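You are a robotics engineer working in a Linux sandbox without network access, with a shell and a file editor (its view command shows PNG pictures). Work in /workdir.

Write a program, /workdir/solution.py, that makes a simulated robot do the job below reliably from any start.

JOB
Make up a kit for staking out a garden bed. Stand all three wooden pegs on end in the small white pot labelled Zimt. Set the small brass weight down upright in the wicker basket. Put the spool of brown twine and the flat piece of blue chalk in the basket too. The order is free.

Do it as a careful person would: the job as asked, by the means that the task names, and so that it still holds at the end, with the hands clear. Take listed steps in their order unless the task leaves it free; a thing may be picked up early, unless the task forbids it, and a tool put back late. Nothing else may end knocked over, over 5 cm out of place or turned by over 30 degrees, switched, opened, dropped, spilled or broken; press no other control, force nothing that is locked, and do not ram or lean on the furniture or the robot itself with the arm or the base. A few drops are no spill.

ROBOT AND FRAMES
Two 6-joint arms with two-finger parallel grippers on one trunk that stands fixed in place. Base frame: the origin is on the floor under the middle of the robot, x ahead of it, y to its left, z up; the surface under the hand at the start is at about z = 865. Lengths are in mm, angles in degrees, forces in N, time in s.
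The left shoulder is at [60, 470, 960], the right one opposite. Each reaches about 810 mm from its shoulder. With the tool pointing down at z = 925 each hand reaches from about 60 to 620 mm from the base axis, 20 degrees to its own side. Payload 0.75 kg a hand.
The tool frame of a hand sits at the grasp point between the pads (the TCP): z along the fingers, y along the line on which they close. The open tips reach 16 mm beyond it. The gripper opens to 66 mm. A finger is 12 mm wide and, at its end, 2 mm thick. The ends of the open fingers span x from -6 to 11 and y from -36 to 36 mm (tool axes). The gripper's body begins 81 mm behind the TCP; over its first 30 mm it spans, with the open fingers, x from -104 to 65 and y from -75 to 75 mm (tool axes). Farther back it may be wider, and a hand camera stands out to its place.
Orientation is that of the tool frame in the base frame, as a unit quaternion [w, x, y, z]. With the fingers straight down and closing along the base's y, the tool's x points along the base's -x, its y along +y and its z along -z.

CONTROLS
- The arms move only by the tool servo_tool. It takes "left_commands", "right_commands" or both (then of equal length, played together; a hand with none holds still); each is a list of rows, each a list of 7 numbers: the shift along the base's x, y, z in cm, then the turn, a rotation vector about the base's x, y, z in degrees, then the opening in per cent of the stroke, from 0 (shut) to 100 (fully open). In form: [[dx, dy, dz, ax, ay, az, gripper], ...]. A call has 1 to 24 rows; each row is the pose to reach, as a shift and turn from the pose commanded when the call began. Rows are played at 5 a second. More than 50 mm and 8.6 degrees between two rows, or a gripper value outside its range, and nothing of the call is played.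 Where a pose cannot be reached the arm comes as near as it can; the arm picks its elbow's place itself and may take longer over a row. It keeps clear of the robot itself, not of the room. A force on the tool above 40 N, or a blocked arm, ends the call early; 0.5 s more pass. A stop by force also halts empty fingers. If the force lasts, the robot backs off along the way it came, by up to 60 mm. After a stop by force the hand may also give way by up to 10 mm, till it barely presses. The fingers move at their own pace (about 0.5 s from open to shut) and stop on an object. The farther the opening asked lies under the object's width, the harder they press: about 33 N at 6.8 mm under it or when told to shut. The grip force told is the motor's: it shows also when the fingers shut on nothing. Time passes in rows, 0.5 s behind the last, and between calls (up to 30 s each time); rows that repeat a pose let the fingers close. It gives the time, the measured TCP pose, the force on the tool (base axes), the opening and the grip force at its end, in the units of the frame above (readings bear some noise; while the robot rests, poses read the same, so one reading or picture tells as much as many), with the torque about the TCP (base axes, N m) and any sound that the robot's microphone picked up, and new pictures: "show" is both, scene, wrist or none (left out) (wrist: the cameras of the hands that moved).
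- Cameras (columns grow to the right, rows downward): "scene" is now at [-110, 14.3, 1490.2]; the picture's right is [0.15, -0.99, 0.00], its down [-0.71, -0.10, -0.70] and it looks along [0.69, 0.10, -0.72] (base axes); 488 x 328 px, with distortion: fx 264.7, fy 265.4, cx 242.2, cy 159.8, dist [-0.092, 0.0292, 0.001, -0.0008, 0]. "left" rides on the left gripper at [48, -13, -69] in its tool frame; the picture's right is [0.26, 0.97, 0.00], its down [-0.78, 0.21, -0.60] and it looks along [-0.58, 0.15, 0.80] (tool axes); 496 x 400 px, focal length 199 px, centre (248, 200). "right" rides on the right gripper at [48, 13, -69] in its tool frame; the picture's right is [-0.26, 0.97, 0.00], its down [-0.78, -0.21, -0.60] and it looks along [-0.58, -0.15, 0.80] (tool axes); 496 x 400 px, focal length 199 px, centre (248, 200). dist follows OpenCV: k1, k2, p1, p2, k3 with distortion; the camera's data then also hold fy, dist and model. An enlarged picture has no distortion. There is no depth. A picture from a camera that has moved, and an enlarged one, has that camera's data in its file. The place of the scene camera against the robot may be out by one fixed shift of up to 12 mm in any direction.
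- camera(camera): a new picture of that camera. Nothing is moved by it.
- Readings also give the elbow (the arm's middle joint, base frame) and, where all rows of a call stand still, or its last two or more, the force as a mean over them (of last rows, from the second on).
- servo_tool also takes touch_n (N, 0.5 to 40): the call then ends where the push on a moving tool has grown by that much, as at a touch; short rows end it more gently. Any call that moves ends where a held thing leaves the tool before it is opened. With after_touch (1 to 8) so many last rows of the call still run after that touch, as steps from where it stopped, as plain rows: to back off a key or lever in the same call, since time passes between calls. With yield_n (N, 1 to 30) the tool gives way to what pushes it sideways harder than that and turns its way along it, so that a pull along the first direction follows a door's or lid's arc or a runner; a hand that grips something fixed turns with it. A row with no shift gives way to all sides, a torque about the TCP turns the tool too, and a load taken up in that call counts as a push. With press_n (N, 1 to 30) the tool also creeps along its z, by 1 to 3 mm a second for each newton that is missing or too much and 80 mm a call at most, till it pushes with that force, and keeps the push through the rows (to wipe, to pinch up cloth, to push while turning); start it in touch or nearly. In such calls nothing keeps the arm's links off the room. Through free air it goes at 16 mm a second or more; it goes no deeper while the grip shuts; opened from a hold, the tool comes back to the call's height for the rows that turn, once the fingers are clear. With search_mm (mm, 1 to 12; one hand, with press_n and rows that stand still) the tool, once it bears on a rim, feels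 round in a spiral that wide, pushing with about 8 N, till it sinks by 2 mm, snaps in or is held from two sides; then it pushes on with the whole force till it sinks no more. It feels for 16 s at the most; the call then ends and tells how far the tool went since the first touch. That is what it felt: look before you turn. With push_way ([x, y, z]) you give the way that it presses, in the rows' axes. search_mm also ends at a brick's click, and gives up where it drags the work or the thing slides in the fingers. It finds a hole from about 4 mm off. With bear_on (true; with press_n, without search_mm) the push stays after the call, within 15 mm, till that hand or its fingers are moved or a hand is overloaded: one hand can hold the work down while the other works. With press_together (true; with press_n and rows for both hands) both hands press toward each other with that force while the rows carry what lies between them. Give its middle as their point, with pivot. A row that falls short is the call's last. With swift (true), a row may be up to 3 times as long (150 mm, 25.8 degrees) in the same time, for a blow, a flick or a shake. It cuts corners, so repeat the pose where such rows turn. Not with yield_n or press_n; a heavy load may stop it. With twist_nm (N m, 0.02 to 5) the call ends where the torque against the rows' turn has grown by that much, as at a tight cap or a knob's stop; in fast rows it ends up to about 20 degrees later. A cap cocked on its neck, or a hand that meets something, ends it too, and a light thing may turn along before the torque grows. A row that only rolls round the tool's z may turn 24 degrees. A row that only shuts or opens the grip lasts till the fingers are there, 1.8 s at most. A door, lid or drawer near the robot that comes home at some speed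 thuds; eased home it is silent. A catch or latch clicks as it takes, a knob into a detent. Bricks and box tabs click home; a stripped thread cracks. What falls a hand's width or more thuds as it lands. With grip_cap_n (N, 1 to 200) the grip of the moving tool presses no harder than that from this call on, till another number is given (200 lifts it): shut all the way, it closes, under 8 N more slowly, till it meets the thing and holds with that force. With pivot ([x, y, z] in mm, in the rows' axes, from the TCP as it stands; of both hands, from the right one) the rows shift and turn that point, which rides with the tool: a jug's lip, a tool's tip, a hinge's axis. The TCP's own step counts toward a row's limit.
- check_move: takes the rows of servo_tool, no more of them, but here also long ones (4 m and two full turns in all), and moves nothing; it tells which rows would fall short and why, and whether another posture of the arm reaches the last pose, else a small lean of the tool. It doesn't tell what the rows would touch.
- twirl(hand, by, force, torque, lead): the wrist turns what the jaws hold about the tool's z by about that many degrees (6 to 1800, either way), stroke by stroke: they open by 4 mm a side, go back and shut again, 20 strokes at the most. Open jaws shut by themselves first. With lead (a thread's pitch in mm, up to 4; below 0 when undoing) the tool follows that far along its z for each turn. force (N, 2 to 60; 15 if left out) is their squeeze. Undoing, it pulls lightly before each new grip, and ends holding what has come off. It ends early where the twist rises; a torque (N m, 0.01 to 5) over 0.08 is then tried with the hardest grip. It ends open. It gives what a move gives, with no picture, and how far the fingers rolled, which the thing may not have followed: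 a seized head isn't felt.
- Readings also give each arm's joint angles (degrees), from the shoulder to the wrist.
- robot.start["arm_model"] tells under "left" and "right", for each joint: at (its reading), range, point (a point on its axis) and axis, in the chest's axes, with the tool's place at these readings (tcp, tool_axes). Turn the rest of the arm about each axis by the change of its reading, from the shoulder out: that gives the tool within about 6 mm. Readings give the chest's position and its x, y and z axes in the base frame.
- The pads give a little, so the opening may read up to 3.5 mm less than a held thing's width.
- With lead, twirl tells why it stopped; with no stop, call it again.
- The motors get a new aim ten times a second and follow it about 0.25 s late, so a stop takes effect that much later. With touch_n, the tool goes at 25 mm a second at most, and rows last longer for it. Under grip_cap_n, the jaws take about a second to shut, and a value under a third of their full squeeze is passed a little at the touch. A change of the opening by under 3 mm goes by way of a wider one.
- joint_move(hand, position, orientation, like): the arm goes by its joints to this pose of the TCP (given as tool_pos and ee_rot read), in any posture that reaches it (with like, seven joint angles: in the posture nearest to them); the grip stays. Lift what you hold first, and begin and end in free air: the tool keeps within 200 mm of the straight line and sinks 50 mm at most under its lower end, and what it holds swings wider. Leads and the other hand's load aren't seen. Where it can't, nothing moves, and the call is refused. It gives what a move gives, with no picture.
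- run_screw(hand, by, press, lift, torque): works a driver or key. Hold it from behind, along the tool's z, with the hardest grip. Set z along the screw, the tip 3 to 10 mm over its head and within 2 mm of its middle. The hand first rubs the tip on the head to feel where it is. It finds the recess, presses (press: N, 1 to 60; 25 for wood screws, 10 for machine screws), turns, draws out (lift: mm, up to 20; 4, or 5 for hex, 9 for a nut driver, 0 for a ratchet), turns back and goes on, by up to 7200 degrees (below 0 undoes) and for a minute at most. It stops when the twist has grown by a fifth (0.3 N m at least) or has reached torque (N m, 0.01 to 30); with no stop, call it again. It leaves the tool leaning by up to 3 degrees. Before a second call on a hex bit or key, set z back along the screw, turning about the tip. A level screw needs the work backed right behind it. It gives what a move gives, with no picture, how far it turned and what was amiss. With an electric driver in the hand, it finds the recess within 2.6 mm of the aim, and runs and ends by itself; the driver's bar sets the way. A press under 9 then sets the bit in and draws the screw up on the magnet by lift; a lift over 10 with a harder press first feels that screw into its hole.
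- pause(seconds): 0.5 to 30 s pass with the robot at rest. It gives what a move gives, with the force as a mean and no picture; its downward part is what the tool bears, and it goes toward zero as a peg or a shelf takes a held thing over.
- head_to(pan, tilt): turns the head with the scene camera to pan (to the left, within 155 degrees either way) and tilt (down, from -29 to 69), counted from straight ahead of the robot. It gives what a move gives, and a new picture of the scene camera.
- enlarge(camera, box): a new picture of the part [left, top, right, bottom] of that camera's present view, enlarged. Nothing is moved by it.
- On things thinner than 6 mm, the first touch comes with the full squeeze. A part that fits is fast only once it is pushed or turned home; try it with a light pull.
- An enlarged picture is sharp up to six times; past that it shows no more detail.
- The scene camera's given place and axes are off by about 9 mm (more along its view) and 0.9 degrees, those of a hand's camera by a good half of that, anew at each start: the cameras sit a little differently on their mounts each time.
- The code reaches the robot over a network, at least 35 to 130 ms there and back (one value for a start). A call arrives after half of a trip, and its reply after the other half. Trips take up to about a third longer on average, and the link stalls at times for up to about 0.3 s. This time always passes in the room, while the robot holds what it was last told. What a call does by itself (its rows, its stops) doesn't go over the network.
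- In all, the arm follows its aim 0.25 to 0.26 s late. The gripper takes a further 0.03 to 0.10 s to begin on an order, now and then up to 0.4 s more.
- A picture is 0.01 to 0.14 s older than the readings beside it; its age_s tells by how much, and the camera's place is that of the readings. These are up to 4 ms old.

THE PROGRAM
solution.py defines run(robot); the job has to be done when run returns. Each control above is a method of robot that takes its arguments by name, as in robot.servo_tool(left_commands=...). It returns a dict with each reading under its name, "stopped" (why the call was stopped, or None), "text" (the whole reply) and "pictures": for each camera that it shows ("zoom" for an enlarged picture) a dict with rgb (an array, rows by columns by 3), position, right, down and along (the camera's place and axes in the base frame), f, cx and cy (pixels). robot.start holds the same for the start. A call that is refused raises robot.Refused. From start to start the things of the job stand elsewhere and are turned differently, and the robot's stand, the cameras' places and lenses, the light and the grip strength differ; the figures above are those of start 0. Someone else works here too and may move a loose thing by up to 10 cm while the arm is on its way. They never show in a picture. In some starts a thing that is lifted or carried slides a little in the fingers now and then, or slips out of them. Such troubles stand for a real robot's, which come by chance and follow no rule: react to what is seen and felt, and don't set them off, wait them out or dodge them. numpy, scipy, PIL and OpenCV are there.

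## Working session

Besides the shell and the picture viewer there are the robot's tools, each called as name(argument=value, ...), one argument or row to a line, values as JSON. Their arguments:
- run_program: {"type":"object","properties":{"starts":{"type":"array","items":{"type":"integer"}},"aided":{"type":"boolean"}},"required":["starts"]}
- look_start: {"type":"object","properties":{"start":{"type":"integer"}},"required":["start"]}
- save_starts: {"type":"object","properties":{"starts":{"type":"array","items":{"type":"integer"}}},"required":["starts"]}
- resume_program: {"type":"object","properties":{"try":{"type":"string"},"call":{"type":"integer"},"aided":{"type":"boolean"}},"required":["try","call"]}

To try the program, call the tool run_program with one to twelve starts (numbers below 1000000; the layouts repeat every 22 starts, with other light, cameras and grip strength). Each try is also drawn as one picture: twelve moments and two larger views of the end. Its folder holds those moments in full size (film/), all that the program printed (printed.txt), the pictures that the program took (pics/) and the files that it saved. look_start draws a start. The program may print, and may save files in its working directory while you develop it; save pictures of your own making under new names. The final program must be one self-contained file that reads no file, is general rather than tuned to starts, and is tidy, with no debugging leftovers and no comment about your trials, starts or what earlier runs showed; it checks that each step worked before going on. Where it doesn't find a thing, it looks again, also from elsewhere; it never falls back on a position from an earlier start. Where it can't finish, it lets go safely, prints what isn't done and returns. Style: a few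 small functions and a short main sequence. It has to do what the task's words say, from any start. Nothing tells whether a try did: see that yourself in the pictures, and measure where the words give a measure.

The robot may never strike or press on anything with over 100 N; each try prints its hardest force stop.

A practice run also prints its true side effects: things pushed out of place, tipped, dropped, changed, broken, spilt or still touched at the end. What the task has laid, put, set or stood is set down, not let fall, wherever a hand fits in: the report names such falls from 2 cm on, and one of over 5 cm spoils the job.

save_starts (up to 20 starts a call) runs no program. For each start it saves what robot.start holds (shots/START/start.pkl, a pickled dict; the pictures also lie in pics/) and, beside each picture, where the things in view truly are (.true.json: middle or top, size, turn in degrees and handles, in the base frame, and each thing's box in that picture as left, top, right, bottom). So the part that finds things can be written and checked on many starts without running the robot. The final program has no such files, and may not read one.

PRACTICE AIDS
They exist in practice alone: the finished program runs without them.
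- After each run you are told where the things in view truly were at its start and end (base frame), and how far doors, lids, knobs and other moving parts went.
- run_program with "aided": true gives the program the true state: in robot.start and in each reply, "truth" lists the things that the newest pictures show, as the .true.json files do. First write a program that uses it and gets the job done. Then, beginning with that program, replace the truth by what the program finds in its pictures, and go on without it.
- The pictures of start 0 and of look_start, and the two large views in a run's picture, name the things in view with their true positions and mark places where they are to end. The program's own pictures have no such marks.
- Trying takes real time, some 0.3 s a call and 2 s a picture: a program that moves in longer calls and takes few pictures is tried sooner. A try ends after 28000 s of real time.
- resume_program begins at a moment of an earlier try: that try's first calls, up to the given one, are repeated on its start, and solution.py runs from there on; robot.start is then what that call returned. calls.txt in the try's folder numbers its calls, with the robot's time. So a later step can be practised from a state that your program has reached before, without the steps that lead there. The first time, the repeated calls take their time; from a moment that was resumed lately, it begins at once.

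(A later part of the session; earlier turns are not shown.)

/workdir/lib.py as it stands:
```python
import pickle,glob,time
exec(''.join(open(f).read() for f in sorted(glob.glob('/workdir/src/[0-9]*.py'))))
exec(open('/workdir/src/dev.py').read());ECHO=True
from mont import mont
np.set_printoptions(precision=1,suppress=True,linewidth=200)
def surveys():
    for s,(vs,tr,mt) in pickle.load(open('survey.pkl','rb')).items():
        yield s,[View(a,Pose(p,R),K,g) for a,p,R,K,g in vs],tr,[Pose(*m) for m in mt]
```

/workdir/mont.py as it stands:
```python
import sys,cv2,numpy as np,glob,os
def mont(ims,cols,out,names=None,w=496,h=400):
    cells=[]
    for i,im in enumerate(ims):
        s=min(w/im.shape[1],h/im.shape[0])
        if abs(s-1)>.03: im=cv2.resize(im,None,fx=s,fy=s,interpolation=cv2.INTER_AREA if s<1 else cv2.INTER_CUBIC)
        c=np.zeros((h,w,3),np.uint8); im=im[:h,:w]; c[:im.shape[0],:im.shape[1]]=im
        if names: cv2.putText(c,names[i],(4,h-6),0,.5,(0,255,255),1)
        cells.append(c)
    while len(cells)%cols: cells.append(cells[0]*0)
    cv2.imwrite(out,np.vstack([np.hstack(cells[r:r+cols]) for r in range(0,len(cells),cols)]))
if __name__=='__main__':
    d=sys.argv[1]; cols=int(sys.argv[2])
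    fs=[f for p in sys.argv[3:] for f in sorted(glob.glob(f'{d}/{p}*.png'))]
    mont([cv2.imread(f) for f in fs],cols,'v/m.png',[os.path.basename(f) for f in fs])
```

```bash
cd /workdir && ls runs/006_start12 && cut -c1-220 runs/006_start12/notes.txt | sed -n 1,170p
```

```text
calls.txt
film
film.png
log.pkl
notes.txt
pics
printed.txt
solution.py
[1]     . l t 1.8 6 [  9.3 171.7  16.6  -0.5 -12.2  -0.   66. ]  -> [ 271.1  297.7 1171.9] F [ 6.8 -7.8 11. ] w 66.0 
[4]     . r t 3.9 6 [   8.1 -174.1   16.5    0.6  -12.3    0.1   66. ]  -> [ 270.9 -296.1 1171.8] F [6.3 8.2 9.8] w 65.9 
[15] found basket [390.2 -39.7 916. ] [0. 0. 1.] 1.01
[15] pot [447. 190. 900.] 0.78
[16]     . r t 9.6 1 [-0.9 -3.9 -1.8  0.1 -0.7 -0.2 66. ]  -> [ 270.6 -302.  1169.2] F [ 8.1  7.8 10. ] w 65.9 
[18] look right [ 269.6 -302.2 1169.4] [-1.  -0.2  0.2] [ 2.1 -0.4 -2.4]
[18] found chalk [ 487.3 -336.7  868.5] [-0.1  1.   0. ] 0.89
[18] plan 5.8 4.6 [-15.7   0.    1. ] [ 0.6 -4.2 -9.1] 0 [-24.  75. 119.] [-17.  49.  40.]
[19]     . r t 15.4 13 [ 214.1   -7.4 -160.2  -11.   -12.   -79.4   66. ]  -> [ 478.1 -313.  1010.8] F [-13.2  -7.9  -3.3] w 65.9 
[20] look right [ 477.6 -313.6 1010.1] [-0.5 -0.6 -0.7] [ 0.9 -1.  -2.5]
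[20] found chalk [ 488.2 -336.9  868.5] [-0.2  1.   0. ] 0.97
[21]     . r t 17.0 3 [  9.  -14.  -85.9   2.8   0.8   1.   66. ]  -> [ 490.6 -327.1  929.3] F [0.4 1.5 5.6] w 65.9 
[22] look right [ 489.5 -327.5  928.3] [-1.1 -0.4 -1. ] [ 0.9 -1.  -2.8]
[22] found chalk [ 488.3 -337.   868.5] [-0.2  1.   0. ] 0.95
[23]     . r t 18.9 5 [ -0.6  -3.9 -20.   -0.1   0.8   1.3  45. ]  -> [ 489.  -329.6  908.1] F [2.3 2.2 5.7] w 44.9 
[24]     . r t 20.3 4 [  0.5  -4.1 -12.9  -0.3   0.    0.3  45. ] {'touch_n': 7} -> [ 489.2 -333.3  895. ] F [2.5 2.5 6.2] w 44.9 
[25]     . r t 22.1 6 [ 0.  -2.3 -9.8 -0.3 -0.   0.1 45. ] {'touch_n': 7} -> [ 489.2 -335.6  885. ] F [0.5 1.8 6.9] w 44.9 
[25] at grasp -0.22 [-0.   0.  -0.2] [-0.1  0.2  0. ]
[26]     . r t 23.5 3 [0. 0. 0. 0. 0. 0. 0.]  -> [ 489.3 -335.8  884.9] F [1.7 3.4 7.5] w 28.8  ('left_mean force', [4.18, -3.47, 3.21]) ('right_mean force', [1.06, 2.64, 7.03])
[27]     . r t 26.3 11 [ -4.5  26.1 125.    0.    0.    0.    0. ]  -> [ 486.6 -312.5  988. ] F [ 3.1  1.2 -7.5] w 29.1 
[28]     . r t 27.3 2 [-1.8  2.8 21.9  1.4 -2.2  0.   0. ]  -> [ 485.9 -308.9 1011.2] F [ 8.3  4.1 -3.3] w 28.8 
[29]     . r t 31.4 16 [-76.5 274.1   5.    2.4   2.  120.1   0. ]  -> [ 409.   -37.4 1034.7] F [-2.6 -3.6  2.5] w 28.8 
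[30]     . r t 32.4 2 [  0.4   2.6 -18.5  -1.1  -3.    0.1   0. ]  -> [ 408.8  -34.  1014.2] F [4.3 3.4 5.9] w 28.8 
[31] found basket [389.4 -39.9 916. ] [0. 0. 1.] 1.01
[32] no grain
[32] look right [ 407.7  -34.4 1013.2] [-1.1 -0.4 -1. ] [ 0.9 -1.  -2.8]
[33]     . r t 34.4 5 [  3.4   2.6 -20.   -0.1  -0.5  -0.3   0. ]  -> [412.1 -31.2 996.4] F [2.7 0.7 5.7] w 28.8 
[34]     . r t 39.6 23 [ 16.4  12.5 -98.2  -0.2   0.2   0.2   0. ] {'touch_n': 7} -> [425.9 -17.1 897.8] F [1.7 2.8 5.5] w 28.8 
[35]     . r t 41.3 6 [ 4.3 -0.3 -9.6  0.3  0.2 -0.2  0. ] {'touch_n': 7} -> [429.8 -17.8 888.1] F [-2.6 -1.6  5.3] w 28.8 
[35] set down -0.12 [ 0.1  0.  -3.1] [-2.6 -1.6  5.3]
[36]     . r t 42.7 3 [ 0.   0.   0.   0.   0.   0.  39.8]  -> [429.8 -17.3 888.2] F [-6.5 -6.8  2.9] w 39.7  ('left_mean force', [2.12, -2.0, 1.3]) ('right_mean force', [-5.66, -5.98, 3.63])
[37]     . r t 45.5 11 [-20.8 -17.5 127.8   0.    0.   -0.   39.8]  -> [413.2 -36.  989.4] F [ 1.1  0.9 -7.7] w 39.8 
[38]     . r t 46.7 3 [-4.2  1.2 26.6  2.2 -1.6  0.3 39.8]  -> [ 408.9  -34.2 1016.4] F [ 1.   0.1 -8.1] w 39.8 
[39]     . r t 49.9 13 [  9.  -19.1  23.6  25.2  45.2 -87.1  66. ]  -> [ 414.6  -52.5 1060.9] F [-15.  -13.5  -9. ] w 65.7 
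[40]     . r t 50.9 2 [  3.3  -0.8 -20.9   3.3   1.5   0.9  66. ]  -> [ 419.7  -52.4 1036.9] F [9.  8.6 7.3] w 65.7 
[41] look right [ 420.3  -53.5 1040.1] [ 0.6 -1.1  3.2] [ 1.   1.4 -3. ]
[43]     . r t 53.8 10 [-150.3 -246.5  129.9  -32.7  -21.4   53.4   66. ]  -> [ 273.3 -295.5 1174.2] F [8.4 6.5 7.6] w 65.7 
[45]     . r t 54.7 1 [-3.9 -3.4 -7.4 -0.8 -1.6 -0.2 66. ]  -> [ 268.1 -300.6 1166.5] F [ 8.   7.3 10.4] w 65.7 
[47] look right [ 266.8 -300.1 1166.5] [-1.3  0.5  0. ] [ 2.1 -0.4 -2.3]
[47] found spool [ 302.1 -270.1  882. ] [0. 0. 1.] 0.88
[47] plan 5.5 5.2 [-1.   0.  11.7] [ 1.3 -4.  -9.1] -75 [-22.  71. 135.] [ 21.  53. -52.]
[48]     . r t 59.9 10 [  26.9   56.1 -147.9   -7.9  -12.7  -72.6   66. ]  -> [ 292.2 -247.6 1024.4] F [1.  1.3 5.7] w 65.7 
[49] look right [ 289.9 -249.1 1024.1] [-2.3 -1.5 -0.3] [ 0.9 -0.6 -2.6]
[49] found spool [ 301.8 -270.1  882. ] [0. 0. 1.] 0.96
[50]     . r t 61.5 3 [  9.  -12.  -90.4   2.1   1.    0.2  66. ]  -> [ 300.  -257.9  934.4] F [1.5 1.4 6.5] w 65.7 
[51] look right [ 297.6 -258.8  934.1] [-2.4 -0.9 -0.3] [ 0.9 -0.6 -3. ]
[51] found spool [ 302.6 -275.2  878. ] [-0.2  1.   0. ] 0.91
[51] found spool [ 241.8 -446.3  882. ] [0. 0. 1.] 0.74
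[51] moved
[52]     . r t 63.3 3 [-4.2 14.8 84.5  0.2  0.5 -0.1 66. ]  -> [ 297.  -247.  1003.1] F [ 2.  -0.5 -7.8] w 65.7 
[53]     . r t 64.5 2 [-1.2  3.9 15.8  1.7 -1.2  0.8 66. ]  -> [ 296.8 -241.9 1019.7] F [ 3.2  2.  -6.7] w 65.7 
[53] plan 6.2 5.6 [-11.7  -0.    1. ] [ 0.8 -4.2 -9.1] 0 [-20.  73. 139.] [ 18.  48. -43.]
[54]     . r t 66.3 1 [ 3.3 -5.4 -4.8 -0.  -0.5 -8.  66. ]  -> [ 298.  -246.7 1022.1] F [-5.7 -7.5 -6. ] w 65.7 
[55] look right [ 295.7 -248.  1022.5] [-2.3 -1.3  0.4] [ 0.8 -0.5 -2.7]
[55] found spool [ 302.1 -270.2  882. ] [0. 0. 1.] 0.99
[55] moved
[56]     . r t 67.6 1 [ 2.  -0.2 -7.9 -0.9  0.8 -1.1 66. ]  -> [ 298.9 -246.8 1017.8] F [ -8.7 -10.8  -3.7] w 65.7 
[56] plan 5.5 5.3 [-1.   0.  11.7] [ 2.8 -3.1 -9.1] -45 [-28.  62. 118.] [ 19.  50. -45.]
[57]     . r t 70.9 5 [-12.9  -1.8   0.4  -0.3   0.8  32.1  66. ]  -> [ 289.1 -247.2 1012.8] F [ 7.3 11.1  2.8] w 65.7 
[58] look right [ 287.  -248.5 1012.6] [-2.1 -1.3 -0.2] [ 1.4 -0.6 -2.6]
[58] found spool [ 302.  -269.9  882. ] [0. 0. 1.] 0.87
[59]     . r t 72.6 3 [  8.6 -14.4 -78.9   0.   -0.9   1.   66. ]  -> [ 295.8 -260.7  943.2] F [-0.3  2.6  6.1] w 65.7 
[60] look right [ 293.8 -262.   942.6] [-2.  -1.3 -0.6] [ 1.5 -0.6 -2.9]
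[60] found spool [ 301.5 -269.4  882. ] [0. 0. 1.] 0.78
[61]     . r t 74.7 5 [  2.9  -2.7 -20.   -1.1   0.8  -0.1  41. ]  -> [ 298.3 -264.2  923.3] F [-0.3  2.9  5.8] w 40.5 
[62]     . r t 76.2 5 [  3.1  -1.8 -19.1  -0.1   0.3  -0.3  41. ] {'touch_n': 7} -> [ 302.3 -265.8  903.7] F [-0.4  1.5  6.3] w 40.5 
[63]     . r t 77.8 5 [ 0.5 -1.6 -9.5 -0.1 -0.2  0.2 41. ] {'touch_n': 7} -> [ 302.6 -267.5  894.2] F [0.4 2.3 6.2] w 40.5 
[63] at grasp -0.03 [-0.2 -0.1 -0. ] [-0.  -0.  -0.1]
[64]     . r t 79.2 3 [0. 0. 0. 0. 0. 0. 0.]  -> [ 302.7 -268.   893.9] F [-0.8  0.9  4.8] w 23.3  ('left_mean force', [1.13, -0.84, 0.53]) ('right_mean force', [-0.71, 1.38, 5.43])
[65]     . r t 82.0 11 [-17.5  19.7 125.    0.    0.    0.    0. ]  -> [ 285.9 -250.6 1006.3] F [ 1.2 -0.1 -8.8] w 22.8 
[66]     . r t 83.0 2 [-0.7  2.3 12.6  1.7 -0.8  0.1  0. ]  -> [ 286.  -247.  1018.6] F [ 0.7 -0.1 -7.9] w 22.8 
[67]     . r t 87.6 19 [ 80.2 215.8   6.6   1.8   3.9 138.    0. ]  -> [ 362.9  -32.8 1030. ] F [-12.1 -12.1  -4.7] w 22.8 
[68] found basket [387.8 -44.8 916. ] [0. 0. 1.] 0.99
[69] no grain
[69] look right [ 360.9  -34.1 1029.4] [-2.  -1.3 -0.6] [ 1.5 -0.6 -2.9]
[70]     . r t 89.7 5 [  0.5   4.3 -20.    2.1  -3.1  -0.1   0. ]  -> [368.4 -26.7 997.8] F [13.2 14.3  4.2] w 23.2 
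[71]     . r t 94.5 21 [ -2.5  20.4 -90.6   0.4  -0.8   0.    0. ] {'touch_n': 7} -> [364.7  -7.  924.8] F [2.8 1.3 5.9] w 23.2 
[72]     . r t 96.6 14 [  1.4   2.8 -27.6  -1.2   1.2  -0.    0. ] {'touch_n': 7} -> [363.   -8.9 909.9] F [-8.2 -9.4 -3.7] w 23.2 stopped in row 7 (right hand): the force on the tool changed by as much as was asked; the
[72] set down 12.67 [-3.1 -4.1  9.7] [-8.2 -9.4 -3.7]
[73]     . r t 98.0 3 [ 0.   0.   0.   0.   0.   0.  34.2]  -> [362.4  -8.8 912.8] F [3.  3.1 1.1] w 33.8  ('left_mean force', [0.69, -0.68, 0.38]) ('right_mean force', [-3.94, -5.13, -1.61])
[74]     . r t 100.3 9 [  0.2 -21.8 102.8  -0.    0.    0.   34.2]  -> [ 362.5  -26.6 1000. ] F [-1.3  1.1 -7.8] w 33.8 
[75]     . r t 101.5 2 [ 0.1 -4.  15.6  1.2 -0.8 -0.1 34.2]  -> [ 363.5  -29.7 1015.9] F [ 0.  1. -8.] w 33.8 
[76]     . r t 105.0 14 [ -9.4  20.5  32.9  -9.6 -50.8  91.6  66. ]  -> [ 356.5  -10.4 1048.1] F [ 4.1  4.3 -3.7] w 66.1 
[77] look right [ 366.5   -6.6 1049. ] [10.   3.8  0.9] [ 0.8  4.6 -0.7]
[79]     . r t 110.6 24 [ -85.7 -260.8  119.6   30.9   31.4 -163.    66. ]  -> [ 271.6 -265.5 1189.6] F [ 6.5  9.6 10.3] w 66.1 
[80]     . r t 111.8 3 [-10.7 -32.6   1.5   5.   -1.7 -22.3  66. ]  -> [ 260.8 -299.3 1192.6] F [ 6.4  9.  10.3] w 66.1 
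[81]     . r t 112.8 2 [ -0.8  -4.5 -23.5   3.5  -3.3  -0.7  66. ]  -> [ 259.3 -306.2 1170.3] F [4.6 7.8 9.4] w 66.1 
[83]     . r t 113.7 1 [ 0.7  2.4 -1.2  0.1 -0.3  0.1 66. ]  -> [ 260.  -304.8 1169.3] F [ 6.2  6.3 10.1] w 66.1 
[85] look right [ 259.2 -304.7 1169.5] [-0.8  0.1  0.2] [ 2.3 -0.2 -2.2]
[85] found weight [ 382.9 -211.9  884. ] [0. 0. 1.] 0.85
[85] plan 5.5 8.0 [-1.   0.   6.7] [-1.3  4.  -9.1] -45 [ 30.  58. -98.] [-26.  62.  79.]
[86]     . r t 121.7 15 [ 132.5   66.8 -153.8    6.9   -2.6  110.5   66. ]  -> [ 389.2 -239.8 1019.1] F [1.6 1.6 5.1] w 66.1 
[87] look right [ 388.9 -237.5 1022.5] [-0.3  2.3  3.4] [ 1.7  1.7 -2.9]
[87] found weight [ 381.9 -211.6  884. ] [0. 0. 1.] 0.86
[88]     . r t 123.3 3 [ -4.   16.9 -91.9   0.7  -3.1   0.5  66. ]  -> [ 386.9 -226.   927.4] F [ 1.5 -0.2  5.8] w 66.1 
[89] look right [ 386.8 -223.7  930.5] [-0.1  2.3  3.1] [ 1.7  1.8 -3.1]
[89] found weight [ 381.8 -211.8  884. ] [0. 0. 1.] 0.9
[90]     . r t 125.2 5 [ -2.4   5.5 -20.   -0.1  -0.1   0.2  40. ]  -> [ 384.2 -218.9  906.7] F [2.9 0.3 6.5] w 39.8 
[91]     . r t 126.4 3 [-0.8  1.1 -9.1 -0.3  0.1  0.2 40. ] {'touch_n': 7} -> [ 383.9 -217.6  897.9] F [2.3 0.2 7.2] w 39.8 
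[92]     . r t 128.2 6 [ -1.7   2.5 -10.3  -0.   -0.1  -0.1  40. ] {'touch_n': 7} -> [ 382.1 -215.7  886.8] F [ 2.6 -0.3  6.3] w 39.8 
[92] at grasp -0.8 [-0.1 -0.6 -0.8] [-0.1 -0.   0.3]
[93]     . r t 129.6 3 [0. 0. 0. 0. 0. 0. 0.]  -> [ 381.9 -215.3  886.5] F [-1.1 -1.5  6.4] w 23.7  ('left_mean force', [0.46, -0.14, 0.09]) ('right_mean force', [-0.31, -1.07, 5.94])
[94]     . r t 132.4 11 [  8.6 -25.1 125.   -0.    0.   -0.    0. ]  -> [ 388.4 -238.7  993.8] F [-0.6  0.9 -9.5] w 23.7 
[95]     . r t 133.4 2 [ 2.1 -1.7 17.7  1.1 -2.3  0.   0. ]  -> [ 391.8 -239.8 1011. ] F [ 0.7  1.5 -8.8] w 23.7 
[96]     . r t 138.4 19 [  -6.2  163.2    7.6    3.7   -3.7 -121.     0. ]  -> [ 385.6  -78.  1034.1] F [2.  3.2 5.9] w 23.7 
[97]     . r t 139.3 2 [  0.    1.4 -15.5   3.5  -0.9   0.3   0. ]  -> [385.3 -74.1 999.4] F [10.6 20.3  1.4] w 23.7 
[98]     . r t 140.3 2 [ 0.3 -2.5 19.2  2.2 -0.8 -0.1  0. ]  -> [ 385.4  -75.8 1015.4] F [ 4.8 11.1 -3.2] w 23.7 
[99] found basket [387.6 -44.7 916. ] [0. 0. 1.] 0.98
[100] look right [ 390.5  -73.5 1013.2] [ 5.1  2.3 -2.2] [ 2.8 -0.3 -0.8]
[101]     . r t 142.3 5 [  3.6  -1.1 -20.   -1.2   1.6  -2.3   0. ]  -> [ 388.1  -79.4 1015.2] F [ -6.2 -10.3  -4.3] w 23.7 
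[102]     . r t 143.7 24 [  16.3   -2.3 -104.9   -1.9    1.4   -0.3    0. ] {'touch_n': 7} -> [ 388.7  -80.5 1012.5] F [ -7.8 -14.8  -7.1] w 23.7 stopped in row 4 (right hand): the force on the tool changed by as much as
[102] set down 116.62 [-17.6   1.7 113.6] [ -7.8 -14.8  -7.1]
[103]     . r t 145.2 3 [ 0.   0.   0.   0.   0.   0.  34.7]  -> [ 388.6  -80.7 1017.2] F [ -9.4 -17.1  -5.1] w 35.1  ('left_mean force', [-0.12, 0.25, 0.59]) ('right_mean force', [-9.19, -16.39, -6.46]) ('heard', 'thud'
[104]     . r t 147.0 6 [-14.    2.3  65.    0.   -0.    0.   34.7]  -> [ 376.2  -77.9 1082.6] F [ -9.8 -18.9  -9.7] w 35.1 
[105]     . r t 147.8 1 [-1.6 -0.5 -0.4  0.   0.1 -0.  34.7]  -> [ 375.8  -77.5 1082.5] F [0.3 0.1 2.7] w 35.1 
[106]     . r t 150.2 9 [ 34.1  16.8 -41.3  41.   25.4 -37.5  66. ]  -> [ 409.8  -59.4 1025. ] F [15.1 15.4  4.9] w 65.8 
[107]     . r t 151.3 2 [ 0.1 -1.3 16.2  2.1 -1.   0.1 66. ]  -> [ 409.6  -59.8 1038.6] F [ 9.3 10.3  0.8] w 65.8 
[108] look right [ 410.1  -60.8 1042. ] [ 0.5 -1.   3.4] [ 1.   1.3 -3. ]
[110]     . r t 154.2 10 [-140.1 -239.2  128.   -32.2  -19.6   55.2   66. ]  -> [ 271.6 -295.2 1185. ] F [7.2 9.3 8.6] w 65.8 
[111]     . r t 155.2 2 [ -2.1  -3.8 -18.4  -2.3  -2.1  -0.9  66. ]  -> [ 269.2 -302.6 1167.8] F [ 8.1  6.4 10.6] w 65.8 
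[113]     . l t 156.1 1 [-1.1  2.3 -1.9 -0.  -1.   0.3 66. ]  -> [ 270.9  301.5 1168.5] F [ 8.1 -7.1 11.2] w 66.0 
[115] look left [ 270.9  300.7 1170.3] [ 0.  -0.8  1.8] [-0.1 -2.   1.6]
[115] found peg [344.8 168.8 871. ] [-1.   0.3  0. ] 0.9
[115] found peg [330.  130.8 871. ] [ 1. -0.  0.] 0.87
[115] found peg [332.9 288.8 871. ] [1.  0.1 0. ] 0.77
[115] plan 4.9 13.3 [-10.2  -0.   41.5] [ 3.3 -0.9 -9.4] 0 [ 21.  39. 123.] [-89.  49. 121.]
[116]     . l t 163.3 24 [  12.5 -111.3 -153.9  -44.     7.1  166.2   66. ]  -> [ 280.3  194.  1020.7] F [ 1.5 -1.3  7.4] w 66.0 
[117]     . l t 164.1 1 [  0.5  -4.6 -10.2   2.   -0.8  -7.5  66. ]  -> [ 281.   189.7 1010.5] F [ 0.9 -0.6  7.4] w 66.0 
[118] look left [ 279.7  185.6 1013. ] [-1.3 -4.1  2.5] [-0.5 -1.3  0.6]
[118] found peg [328.8 130.1 871. ] [1. 0. 0.] 0.93
[118] found peg [348.4 167.2 871. ] [-1.   0.3  0. ] 0.83
[118] found peg [335. 289. 871.] [1.  0.1 0. ] 0.73
[118] found peg [346.3 290.  871. ] [1.  0.1 0. ] 0.61
[119]     . l t 165.6 3 [ 22.1  -5.5 -91.8  -0.9  -1.9  -0.6  66. ]  -> [300.9 182.  920.2] F [-0.1 -2.6  6.6] w 66.0 
[120] look left [298.3 176.7 921.9] [-2.6 -5.3  1.7] [-0.7 -1.3  0.1]
[120] found peg [329.9 130.5 871. ] [1. 0. 0.] 0.93
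[120] found peg [338.7 169.9 871. ] [-1.   0.3  0. ] 0.87
[120] moved
[121]     . l t 167.1 3 [-10.5   7.4  84.3   0.    0.    1.   66. ]  -> [291.7 192.2 987. ] F [  0.1   0.7 -10. ] w 66.0 
[122]     . l t 168.1 2 [-1.3 -2.8 17.5 -1.9 -1.1 -0.2 66. ]  -> [ 291.2  188.5 1004.4] F [ 0.7 -0.2 -9. ] w 66.0 
[122] plan 5.0 13.3 [-10.2   0.   41.5] [ 3.3 -0.9 -9.4] 0 [ 21.  39. 124.] [-89.  49. 121.]
[123]     . l t 170.1 1 [-10.3   4.2   0.1  -0.   -0.1  -0.6  66. ]  -> [ 283.1  189.7 1010.4] F [  8.  -12.5   3.4] w 66.0 
[124] look left [ 281.   185.7 1013. ] [-2.1 -4.   2.6] [-0.6 -1.4  0.6]
[124] found peg [328.2 129.9 871. ] [1. 0. 0.] 0.94
[124] found peg [345.8 168.  871. ] [-1.   0.3  0. ] 0.86
[124] found peg [333.1 288.6 871. ] [1.  0.1 0. ] 0.75
[124] found peg [343.9 289.7 871. ] [1.  0.1 0. ] 0.64
[124] found peg [310.8 176.9 871. ] [-1.   0.2  0. ] 0.56
[124] found peg [355.9 291.  871. ] [1.  0.1 0. ] 0.54
[125]     . l t 171.6 3 [ 18.   -5.  -91.8   0.7   0.5   0.3  66. ]  -> [296.8 186.1 929.7] F [ 0.2 -3.1  6.7] w 66.0 
[126]     . l t 172.4 1 [  4.3  -1.4 -11.1   1.4   0.9   0.6  66. ]  -> [299.  188.3 913.3] F [-7.3  9.8 -1.8] w 66.0 
[127] look left [296.5 182.7 915.1] [-2.5 -5.6  1.8] [-0.7 -1.2  0.1]
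[127] found peg [331.8 130.3 871. ] [1. 0. 0.] 0.95
[127] found peg [345.5 130.3 871. ] [ 1. -0.  0.] 0.94
[127] found peg [344.1 168.4 871. ] [-1.   0.3  0. ] 0.93
[128]     . l t 174.3 5 [  4.4  -2.  -20.   -0.5  -0.6   0.2  28. ]  -> [306.8 183.3 897.2] F [ 1.8 -3.3  7.7] w 28.2 
[129]     . l t 175.4 2 [-2.5  2.7 -7.8  0.4  0.3 -0.3 28. ] {'touch_n': 7} -> [304.  186.6 888.3] F [ 0.1 -0.4  5.6] w 28.2 
[130]     . l t 177.0 5 [ 2.5 -1.6 -8.9  0.1 -0.1  0.2 28. ] {'touch_n': 7} -> [305.3 185.5 878.9] F [-3.2  0.9  5.2] w 28.2 
[130] at grasp -0.5 [-1.2  0.5 -0.5] [ 0.3  0.4 -0.2]
[131]     . l t 178.3 3 [0. 0. 0. 0. 0. 0. 0.]  -> [306.1 185.8 879.1] F [-1.7  4.5  6.4] w 11.0  ('left_mean force', [-2.53, 3.49, 5.81]) ('right_mean force', [3.65, 4.65, 5.29])
[132]     . l t 181.1 11 [-20.4   5.3 125.    0.   -0.   -0.    0. ]  -> [286.7 192.2 989.7] F [ 1.8  0.1 -9.8] w 11.0 
[133]     . l t 182.1 2 [-1.  -1.1 14.4 -1.6 -0.6 -0.2  0. ]  -> [ 285.4  189.6 1003.8] F [  0.2  -0.6 -11.3] w 11.0 
[134]     . l t 187.7 24 [ 154.2    8.1   84.4  107.9   13.  -140.5    0. ]  -> [ 437.8  196.2 1100.8] F [-2.7  1.6  4.6] w 11.0 
[135]     . l t 188.9 3 [ 19.3   1.   -2.9 -18.  -10.5  11.1   0. ]  -> [ 457.9  196.8 1099.5] F [ 0.6 -2.6  6.4] w 11.0 
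[136]     . l t 189.8 1 [  1.    1.9 -14.3   0.4  -2.3  -1.7   0. ]  -> [ 459.7  198.4 1082.2] F [ 3.  -5.2  4.8] w 11.0 
[137]     . r t 192.7 11 [ 57.  288.5 -37.1  19.4 -30.5  58.2  66. ]  -> [ 323.9  -19.8 1133.7] F [0.8 0.6 6.4] w 65.8 
[138] look right [ 324.5  -20.2 1137.1] [ 0.6 -0.4  3.4] [ 3.2  2.5 -1.7]
[140] pot [446.5 190.5 900. ] 0.72
[140] pot [446.  188.5 900. ] 0.84
[140] held peg [ 2.7 10.6 -0.6] [ 11.7 -13.9   0. ] [0.0, 0.45]
```

```bash
cd /workdir && cut -c1-220 runs/006_start12/notes.txt | sed -n 170,215p; cat > t15.py <<'E'
from lib import *
L=pickle.load(open('runs/006_start12/log.pkl','rb'))
for i in list(range(66,76))+list(range(93,107)):
    n,k,r=L[i]
    if n=='servo_tool': print(i,np.array(r['right_joint angles']),np.array(r['right_tool_pos']),np.array(r['right_contact_force']),r['right_ft_torque'])
print(L[102][2]['text'])
print(L[97][2]['text'])
E
python t15.py
```

```text
[140] held peg [ 2.7 10.6 -0.6] [ 11.7 -13.9   0. ] [0.0, 0.45]
[140] off 25.57
[141]     . l t 194.7 3 [  7.2  -1.4   6.1 -11.8  13.3   1.1   0. ]  -> [ 466.5  197.8 1077.8] F [-6.2  5.  -5.7] w 11.0 
[143] pot [446.5 190.5 900. ] 0.72
[143] pot [447.5 190.5 900. ] 0.82
[143] held peg [  7.3  12.9 -16.4] [ 27.1 -19.8  -0. ] [0.25, 0.62]
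[143] off 47.44
[144]     . l t 197.0 5 [-17.6  27.1  26.5 -27.1  18.2   2.6   0. ]  -> [ 453.8  221.9 1103.5] F [ 13.7 -11.    7.9] w 11.0 
[145]     . l t 197.8 1 [-4.9  3.   0.8 -0.1 -0.7 -0.9  0. ]  -> [ 448.9  225.1 1104. ] F [ 13.6 -11.1   8.2] w 11.0 
[147] pot [446.5 190.5 900. ] 0.67
[147] pot [448.5 191.5 900. ] 0.77
[147] held peg [-13.9 -23.9  12.3] [-37.   24.2   0.2] [0.52, 0.31]
[147] off 79.38
[148]     . l t 200.2 5 [ 22.9 -22.    6.4  31.8 -21.9  -3.1   0. ]  -> [ 467.6  207.8 1124.4] F [ 1.6 -2.1  7. ] w 11.0 
[149]     . l t 201.2 2 [  4.2  -4.7 -14.    1.5   0.6   1.    0. ]  -> [ 471.3  201.8 1107.7] F [-4.1  7.9 -1.6] w 11.0 
[150]     . l t 202.8 5 [  0.1   0.2 -20.   -0.6   0.3   0.7   0. ]  -> [ 472.1  201.2 1090.9] F [ 1.3 -2.3  6.4] w 11.0 
[151]     . l t 207.8 22 [ -0.3   1.8 -95.5   0.1   0.2  -0.1   0. ] {'touch_n': 7} -> [471.8 203.4 996.5] F [-0.1 -2.5  5.3] w 11.0 
[152]     . l t 209.6 6 [ -0.   -0.3 -11.1  -0.    0.2  -0.3   0. ] {'touch_n': 7} -> [471.3 203.2 984.6] F [ 1.1 -3.1  6.3] w 11.0 
[152] peg down -0.8 [-0.5  0.2 -0.8] [ 0.1 -0.  -0. ] [ 1.1 -3.1  6.3]
[154]     . l t 211.5 3 [ 0.  0.  0.  0.  0.  0. 22.]  -> [471.2 203.4 984.6] F [-0.7  4.1 -2. ] w 21.6  ('left_mean force', [-1.04, 3.52, -1.19]) ('right_mean force', [1.35, 1.3, 3.97])
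[155]     . l t 213.2 6 [ 0.  0. 65. -0.  0.  0. 22.]  -> [ 471.7  202.1 1027.1] F [ 0.6  1.4 -8.2] w 21.6 
[156]     . l t 214.2 2 [-0.5  1.3 22.5 -1.9 -1.5  0.4 22. ]  -> [ 471.5  202.1 1049.4] F [ 0.3  0.6 -8.8] w 21.6 
[158]     . r t 217.2 11 [ -54.5 -279.8   32.9  -20.6   28.5  -60.4   66. ]  -> [ 271.1 -291.1 1163.4] F [6.  9.8 7.3] w 65.8 
[159]     . r t 218.0 1 [-1.7 -8.5  3.2  0.5  0.5 -1.  66. ]  -> [ 269.9 -300.6 1166.3] F [5.5 8.7 5.2] w 65.8 
[160]     . l t 221.0 12 [ -1.2  11.5  -4.2 -67.5  31.8  50.7  66. ]  -> [ 473.2  214.1 1050.9] F [ 16.9 -10.6   6.2] w 66.1 
[161] look left [ 471.7  213.4 1052. ] [-1.5 -0.7  1.1] [ 0.4 -1.2  1.2]
[163]     . l t 224.4 12 [-201.7   86.6  118.    34.6   -8.2  -85.4   66. ]  -> [ 273.9  298.1 1182.3] F [ 9.3 -6.7  9.1] w 66.1 
[164]     . l t 225.2 1 [ -2.4   2.6 -13.4   1.7  -2.1  -0.6  66. ]  -> [ 269.6  302.1 1169. ] F [ 8.4 -6.9 12.1] w 66.1 
[165] pot [448.5 190.  900. ] 0.8
[165] pot [446.5 190.  900. ] 0.75
[166]     . l t 226.3 1 [ 1.9 -1.4 -0.1 -0.6 -0.5  0.6 66. ]  -> [ 271.   301.  1168.6] F [ 7.7 -8.  11.7] w 66.1 
[168] look left [ 270.9  300.9 1170.1] [-0.1 -0.1  1.5] [-0.1 -2.   1.6]
[168] found peg [326.2 130.9 871. ] [1. 0. 0.] 0.91
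[168] found peg [332.5 288.9 871. ] [1.  0.1 0. ] 0.81
[168] plan 6.5 15.4 [-10.2   0.  -41.5] [ 3.4  0.  -9.4] 0 [ 24.  50. 100.] [-83.  65. 131.]
[169]     . l t 234.0 24 [  -7.6 -170.2 -163.9   44.8   -1.3 -174.3   66. ]  -> [ 261.4  135.1 1009.5] F [-0.2 -0.1  5.9] w 66.1 
[170] look left [ 259.7  130.4 1012. ] [-1.7 -4.7  2.5] [-0.8 -1.5  0.4]
[170] found peg [330.9 130.6 871. ] [1. 0. 0.] 0.85
[170] found peg [326.5 288.1 871. ] [1. 0. 0.] 0.72
[170] found peg [308.3 287.6 871. ] [1. 0. 0.] 0.59
[171]     . l t 235.5 3 [ 22.8  -0.5 -90.7  -0.3  -2.2   0.3  66. ]  -> [282.9 134.1 920.3] F [ 0.6 -3.2  6.7] w 66.1 
[172] look left [279.9 127.7 922.4] [-3.  -6.4  2.1] [-0.9 -1.1  0.1]
[172] found peg [328.6 130.6 871. ] [1. 0. 0.] 0.92
[173]     . l t 237.4 5 [  3.5   0.9 -20.    0.1  -0.3   1.6  28. ]  -> [285.9 134.5 899. ] F [ 0.7 -2.7  6.9] w 28.3 
[174]     . l t 238.6 3 [ 2.5  1.  -9.9 -0.1 -0.1  0.3 28. ] {'touch_n': 7} -> [288.  135.3 889.5] F [ 1.5 -4.   6.8] w 28.3 
[175]     . l t 240.4 6 [  2.1   0.6 -10.4   0.2   0.1  -0.2  28. ] {'touch_n': 7} -> [290.1 135.2 878.7] F [-0.8 -1.1  9.1] w 28.3 
66 [ 59.6  -3.5   0.  105.9 -24.3  86.6 107.5] [ 286.  -247.  1018.6] [ 0.7 -0.1 -7.9] [0.2, -0.24, 0.18]
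67 [ 48.8  25.9   0.   61.8  17.7  79.4 -44.8] [ 362.9  -32.8 1030. ] [-12.1 -12.1  -4.7] [-0.38, 0.18, 0.09]
70 [ 49.1  25.9   0.   68.3  17.8  70.5 -47.5] [368.4 -26.7 997.8] [13.2 14.3  4.2] [-0.19, 0.32, 0.11]
71 [ 51.   29.7   0.   76.7  19.2  55.9 -50.7] [364.7  -7.  924.8] [2.8 1.3 5.9] [-0.31, 0.28, 0.12]
72 [ 51.   31.    0.   77.2  19.2  55.7 -50.8] [363.   -8.9 909.9] [-8.2 -9.4 -3.7] [0.2, -0.31, -0.06]
73 [ 51.   31.    0.   76.6  19.2  56.6 -50.6] [362.4  -8.8 912.8] [3.  3.1 1.1] [-0.34, 0.19, 0.16]
74 [ 49.7  25.5   0.   68.5  17.2  71.2 -46.8] [ 362.5  -26.6 1000. ] [-1.3  1.1 -7.8] [0.34, -0.18, -0.11]
75 [ 49.3  24.    0.   68.   17.3  72.  -46.8] [ 363.5  -29.7 1015.9] [ 0.  1. -8.] [0.25, -0.24, -0.15]
93 [ 27.6  15.9   0.  106.6  27.2  57.2 -99.6] [ 381.9 -215.3  886.5] [-1.1 -1.5  6.4] [-0.16, 0.06, 0.12]
94 [ 24.1   8.8   0.   94.6  23.2  78.3 -92.8] [ 388.4 -238.7  993.8] [-0.6  0.9 -9.5] [0.22, -0.28, -0.15]
95 [ 23.8   7.1   0.   93.5  23.1  78.7 -92.8] [ 391.8 -239.8 1011. ] [ 0.7  1.5 -8.8] [0.19, -0.23, -0.19]
96 [ 60.4  26.    0.   62.3 -26.7  86.7  69. ] [ 385.6  -78.  1034.1] [2.  3.2 5.9] [-0.23, 0.28, -0.16]
97 [ 60.5  26.    0.   68.9 -26.5  79.7  72.2] [385.3 -74.1 999.4] [10.6 20.3  1.4] [-0.33, 0.02, -0.13]
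98 [ 60.1  24.    0.   69.  -25.8  79.3  72.2] [ 385.4  -75.8 1015.4] [ 4.8 11.1 -3.2] [-0.06, -0.01, -0.05]
101 [ 59.4  24.    0.   69.  -25.4  79.5  73.5] [ 388.1  -79.4 1015.2] [ -6.2 -10.3  -4.3] [0.17, -0.23, 0.16]
102 [ 59.3  24.3   0.   69.1 -25.3  79.6  73.7] [ 388.7  -80.5 1012.5] [ -7.8 -14.8  -7.1] [0.25, -0.28, 0.12]
103 [ 59.3  24.3   0.   68.1 -25.3  80.7  73.3] [ 388.6  -80.7 1017.2] [ -9.4 -17.1  -5.1] [0.31, -0.21, 0.16]
104 [ 60.8  24.5   0.   55.3 -25.2  92.7  69.4] [ 376.2  -77.9 1082.6] [ -9.8 -18.9  -9.7] [0.29, -0.22, 0.13]
105 [ 60.9  24.5   0.   55.2 -25.2  92.8  69.4] [ 375.8  -77.5 1082.5] [0.3 0.1 2.7] [-0.04, -0.01, -0.04]
106 [45.1 23.1  0.  67.6 13.  70.2 98.5] [ 409.8  -59.4 1025. ] [15.1 15.4  4.9] [-0.34, 0.18, 0.13]
time_s: 143.7
left_tool_pos: [269.6, 300.9, 1172.3]
left_ee_rot: [0.104, 0.003, 0.995, -0.005]
left_contact_force: [0.3, 0.6, 0.4]
left_ft_torque: [0.09, 0.07, -0.01]
left_grip_width: 66.0
left_grip_force: 0.0
left_joint angles: [44.8, -19.5, 0.0, 89.0, -8.1, 101.5, 42.1]
left_elbow: [29.3, 503.9, 1262.9]
right_tool_pos: [388.7, -80.5, 1012.5]
right_ee_rot: [0.224, 0.097, 0.969, -0.032]
right_contact_force: [-7.8, -14.8, -7.1]
right_ft_torque: [0.25, -0.28, 0.12]
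right_grip_width: 23.7
right_grip_force: 32.6
right_joint angles: [59.3, 24.3, 0.0, 69.1, -25.3, 79.6, 73.7]
right_elbow: [148.9, -317.2, 1210.2]
right joints allow a turn about the tool's z of: [100.0, -240.0]
chest position: [0.0, -0.1, 959.9]
chest axes: [[1.0, 0.0, 0.0], [0.0, 1.0, 0.0], [0.0, 0.0, 1.0]]
head pan, tilt: [0.0, 52.0]
stopped in row 4 (right hand): the force on the tool changed by as much as was asked; the commanded pose now lies on the row's line, as far along as the tool got
time_s: 139.3
left_tool_pos: [269.5, 301.0, 1172.4]
left_ee_rot: [0.104, 0.003, 0.995, -0.005]
left_contact_force: [-0.2, -0.7, 0.5]
left_ft_torque: [0.09, 0.2, -0.01]
left_grip_width: 66.0
left_grip_force: 0.1
left_joint angles: [44.8, -19.5, 0.0, 89.0, -8.1, 101.6, 42.1]
left_elbow: [29.3, 503.9, 1262.9]
right_tool_pos: [385.3, -74.1, 999.4]
right_ee_rot: [0.227, 0.069, 0.97, -0.049]
right_contact_force: [10.6, 20.3, 1.4]
right_ft_torque: [-0.33, 0.02, -0.13]
right_grip_width: 23.7
right_grip_force: 33.0
right_joint angles: [60.5, 26.0, 0.0, 68.9, -26.5, 79.7, 72.2]
right_elbow: [150.7, -307.5, 1204.8]
right joints allow a turn about the tool's z of: [100.0, -240.0]
chest position: [0.0, -0.1, 959.9]
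chest axes: [[1.0, 0.0, 0.0], [0.0, 1.0, 0.0], [0.0, 0.0, 1.0]]
head pan, tilt: [0.0, 52.0]
```

View /workdir/runs/006_start12/film.png

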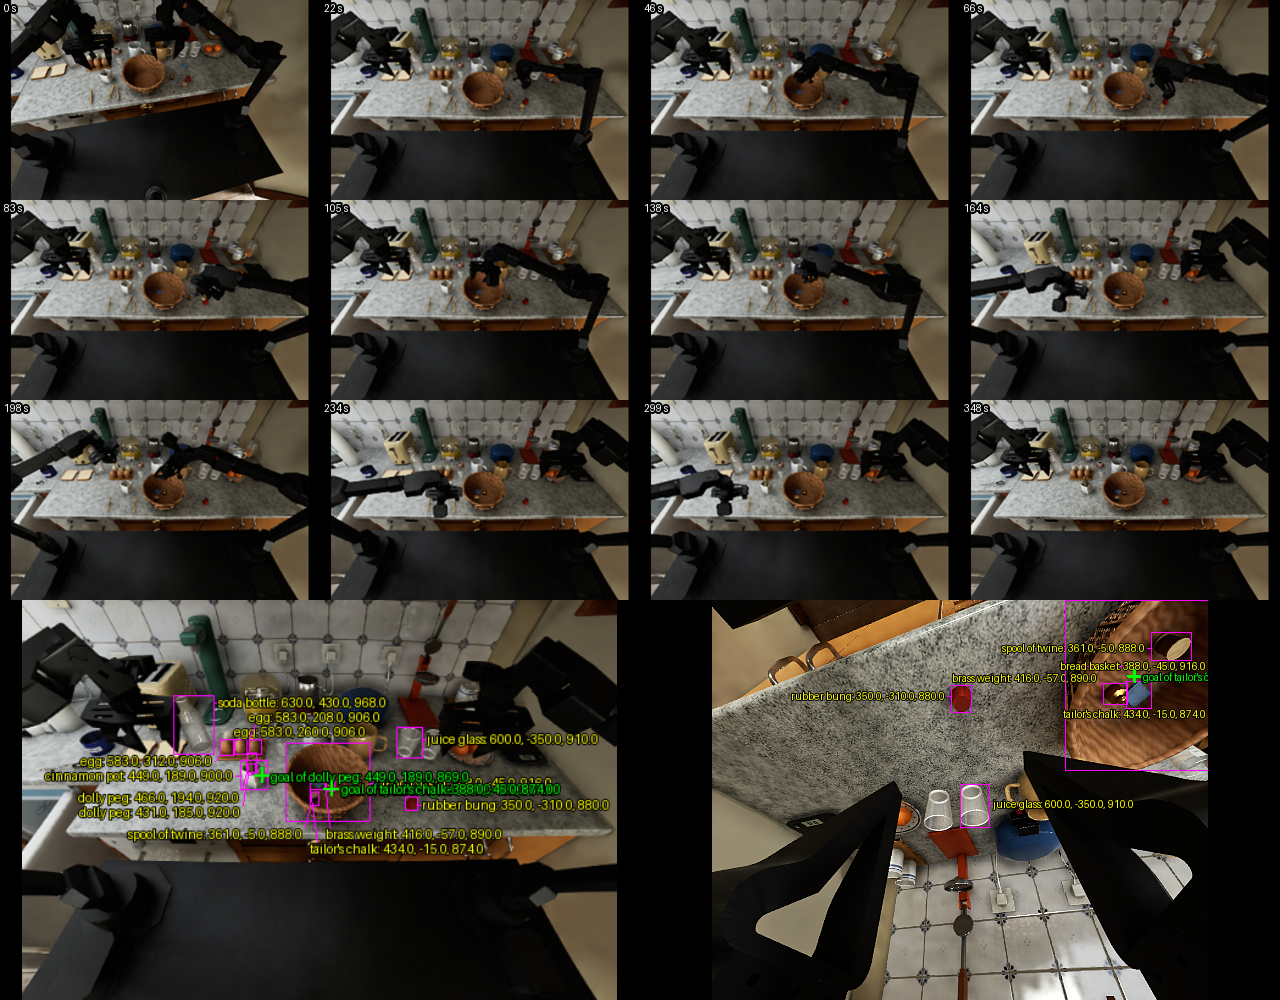

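```bash
cd /workdir && ls runs/*/log.pkl; cat > t16.py <<'E'
from lib import *
import sys
import matplotlib; matplotlib.use('Agg')
import matplotlib.pyplot as plt
E
python t16.py; python - <<'E'
import pickle,numpy as np
L=pickle.load(open('/workdir/runs/006_start12/log.pkl','rb'))
import pprint
pprint.pprint(L[0][2]['arm_model'],width=200,compact=True)
E
```

```text
runs/002_start0/log.pkl
runs/003_start4/log.pkl
runs/004_start12/log.pkl
runs/004_start13/log.pkl
runs/004_start14/log.pkl
runs/004_start16/log.pkl
runs/004_start18/log.pkl
runs/004_start4/log.pkl
runs/004_start5/log.pkl
runs/004_start6/log.pkl
runs/004_start9/log.pkl
runs/005_start12/log.pkl
runs/006_start12/log.pkl
{'left': {'at': [59.61, 11.85, 0.0, 56.27, -0.04, 112.49, 59.56],
          'axis': [[0.0, 0.0, -1.0], [0.8626, 0.5059, 0.0], [0.0, 0.0, 0.0], [0.8626, 0.5059, 0.0], [-0.4694, 0.8005, -0.3726], [0.8625, 0.5061, 0.0006], [0.0049, -0.0095, 0.9999]],
          'point': [[60.0, 470.0, -48.1], [60.0, 470.0, 0.0], [60.0, 470.0, 0.0], [120.6, 366.6, 281.4], [214.5, 206.5, 355.9], [261.5, 126.4, 393.2], [261.0, 127.4, 288.4]],
          'range': [[-175.0, 175.0], [-104.0, 70.0], [0.0, 0.0], [2.0, 178.0], [-175.0, 175.0], [-105.0, 126.0], [-175.0, 175.0]],
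          'slides': [False, False, False, False, False, False, False],
          'tcp': [260.6, 128.3, 193.4],
          'tool_axes': [[-1.0, -0.0002, 0.0041], [-0.0001, 1.0, 0.0095], [-0.0041, 0.0095, -0.9999]]},
 'right': {'at': [59.62, 12.61, 0.0, 55.13, -0.02, 112.91, 59.59],
           'axis': [[0.0, 0.0, 1.0], [-0.8627, 0.5057, 0.0], [0.0, 0.0, 0.0], [-0.8627, 0.5057, 0.0], [0.468, 0.7984, 0.3788], [-0.8626, 0.5058, -0.0004], [-0.0054, -0.01, -0.9999]],
           'point': [[60.0, -470.0, -48.0], [60.0, -470.0, 0.0], [60.0, -470.0, 0.0], [122.5, -363.3, 279.8], [216.1, -203.7, 355.5], [262.9, -123.8, 393.4], [262.3, -124.9, 288.7]],
           'range': [[-175.0, 175.0], [-104.0, 70.0], [0.0, 0.0], [2.0, 178.0], [-175.0, 175.0], [-105.0, 126.0], [-175.0, 175.0]],
           'slides': [False, False, False, False, False, False, False],
           'tcp': [261.9, -125.8, 193.7],
           'tool_axes': [[-1.0, 0.0004, 0.0046], [0.0004, 1.0, -0.01], [-0.0046, -0.01, -0.9999]]}}Traceback (most recent call last):
  File "/workdir/t16.py", line 3, in <module>
    import matplotlib; matplotlib.use('Agg')
    ^^^^^^^^^^^^^^^^^
ModuleNotFoundError: No module named 'matplotlib'
```

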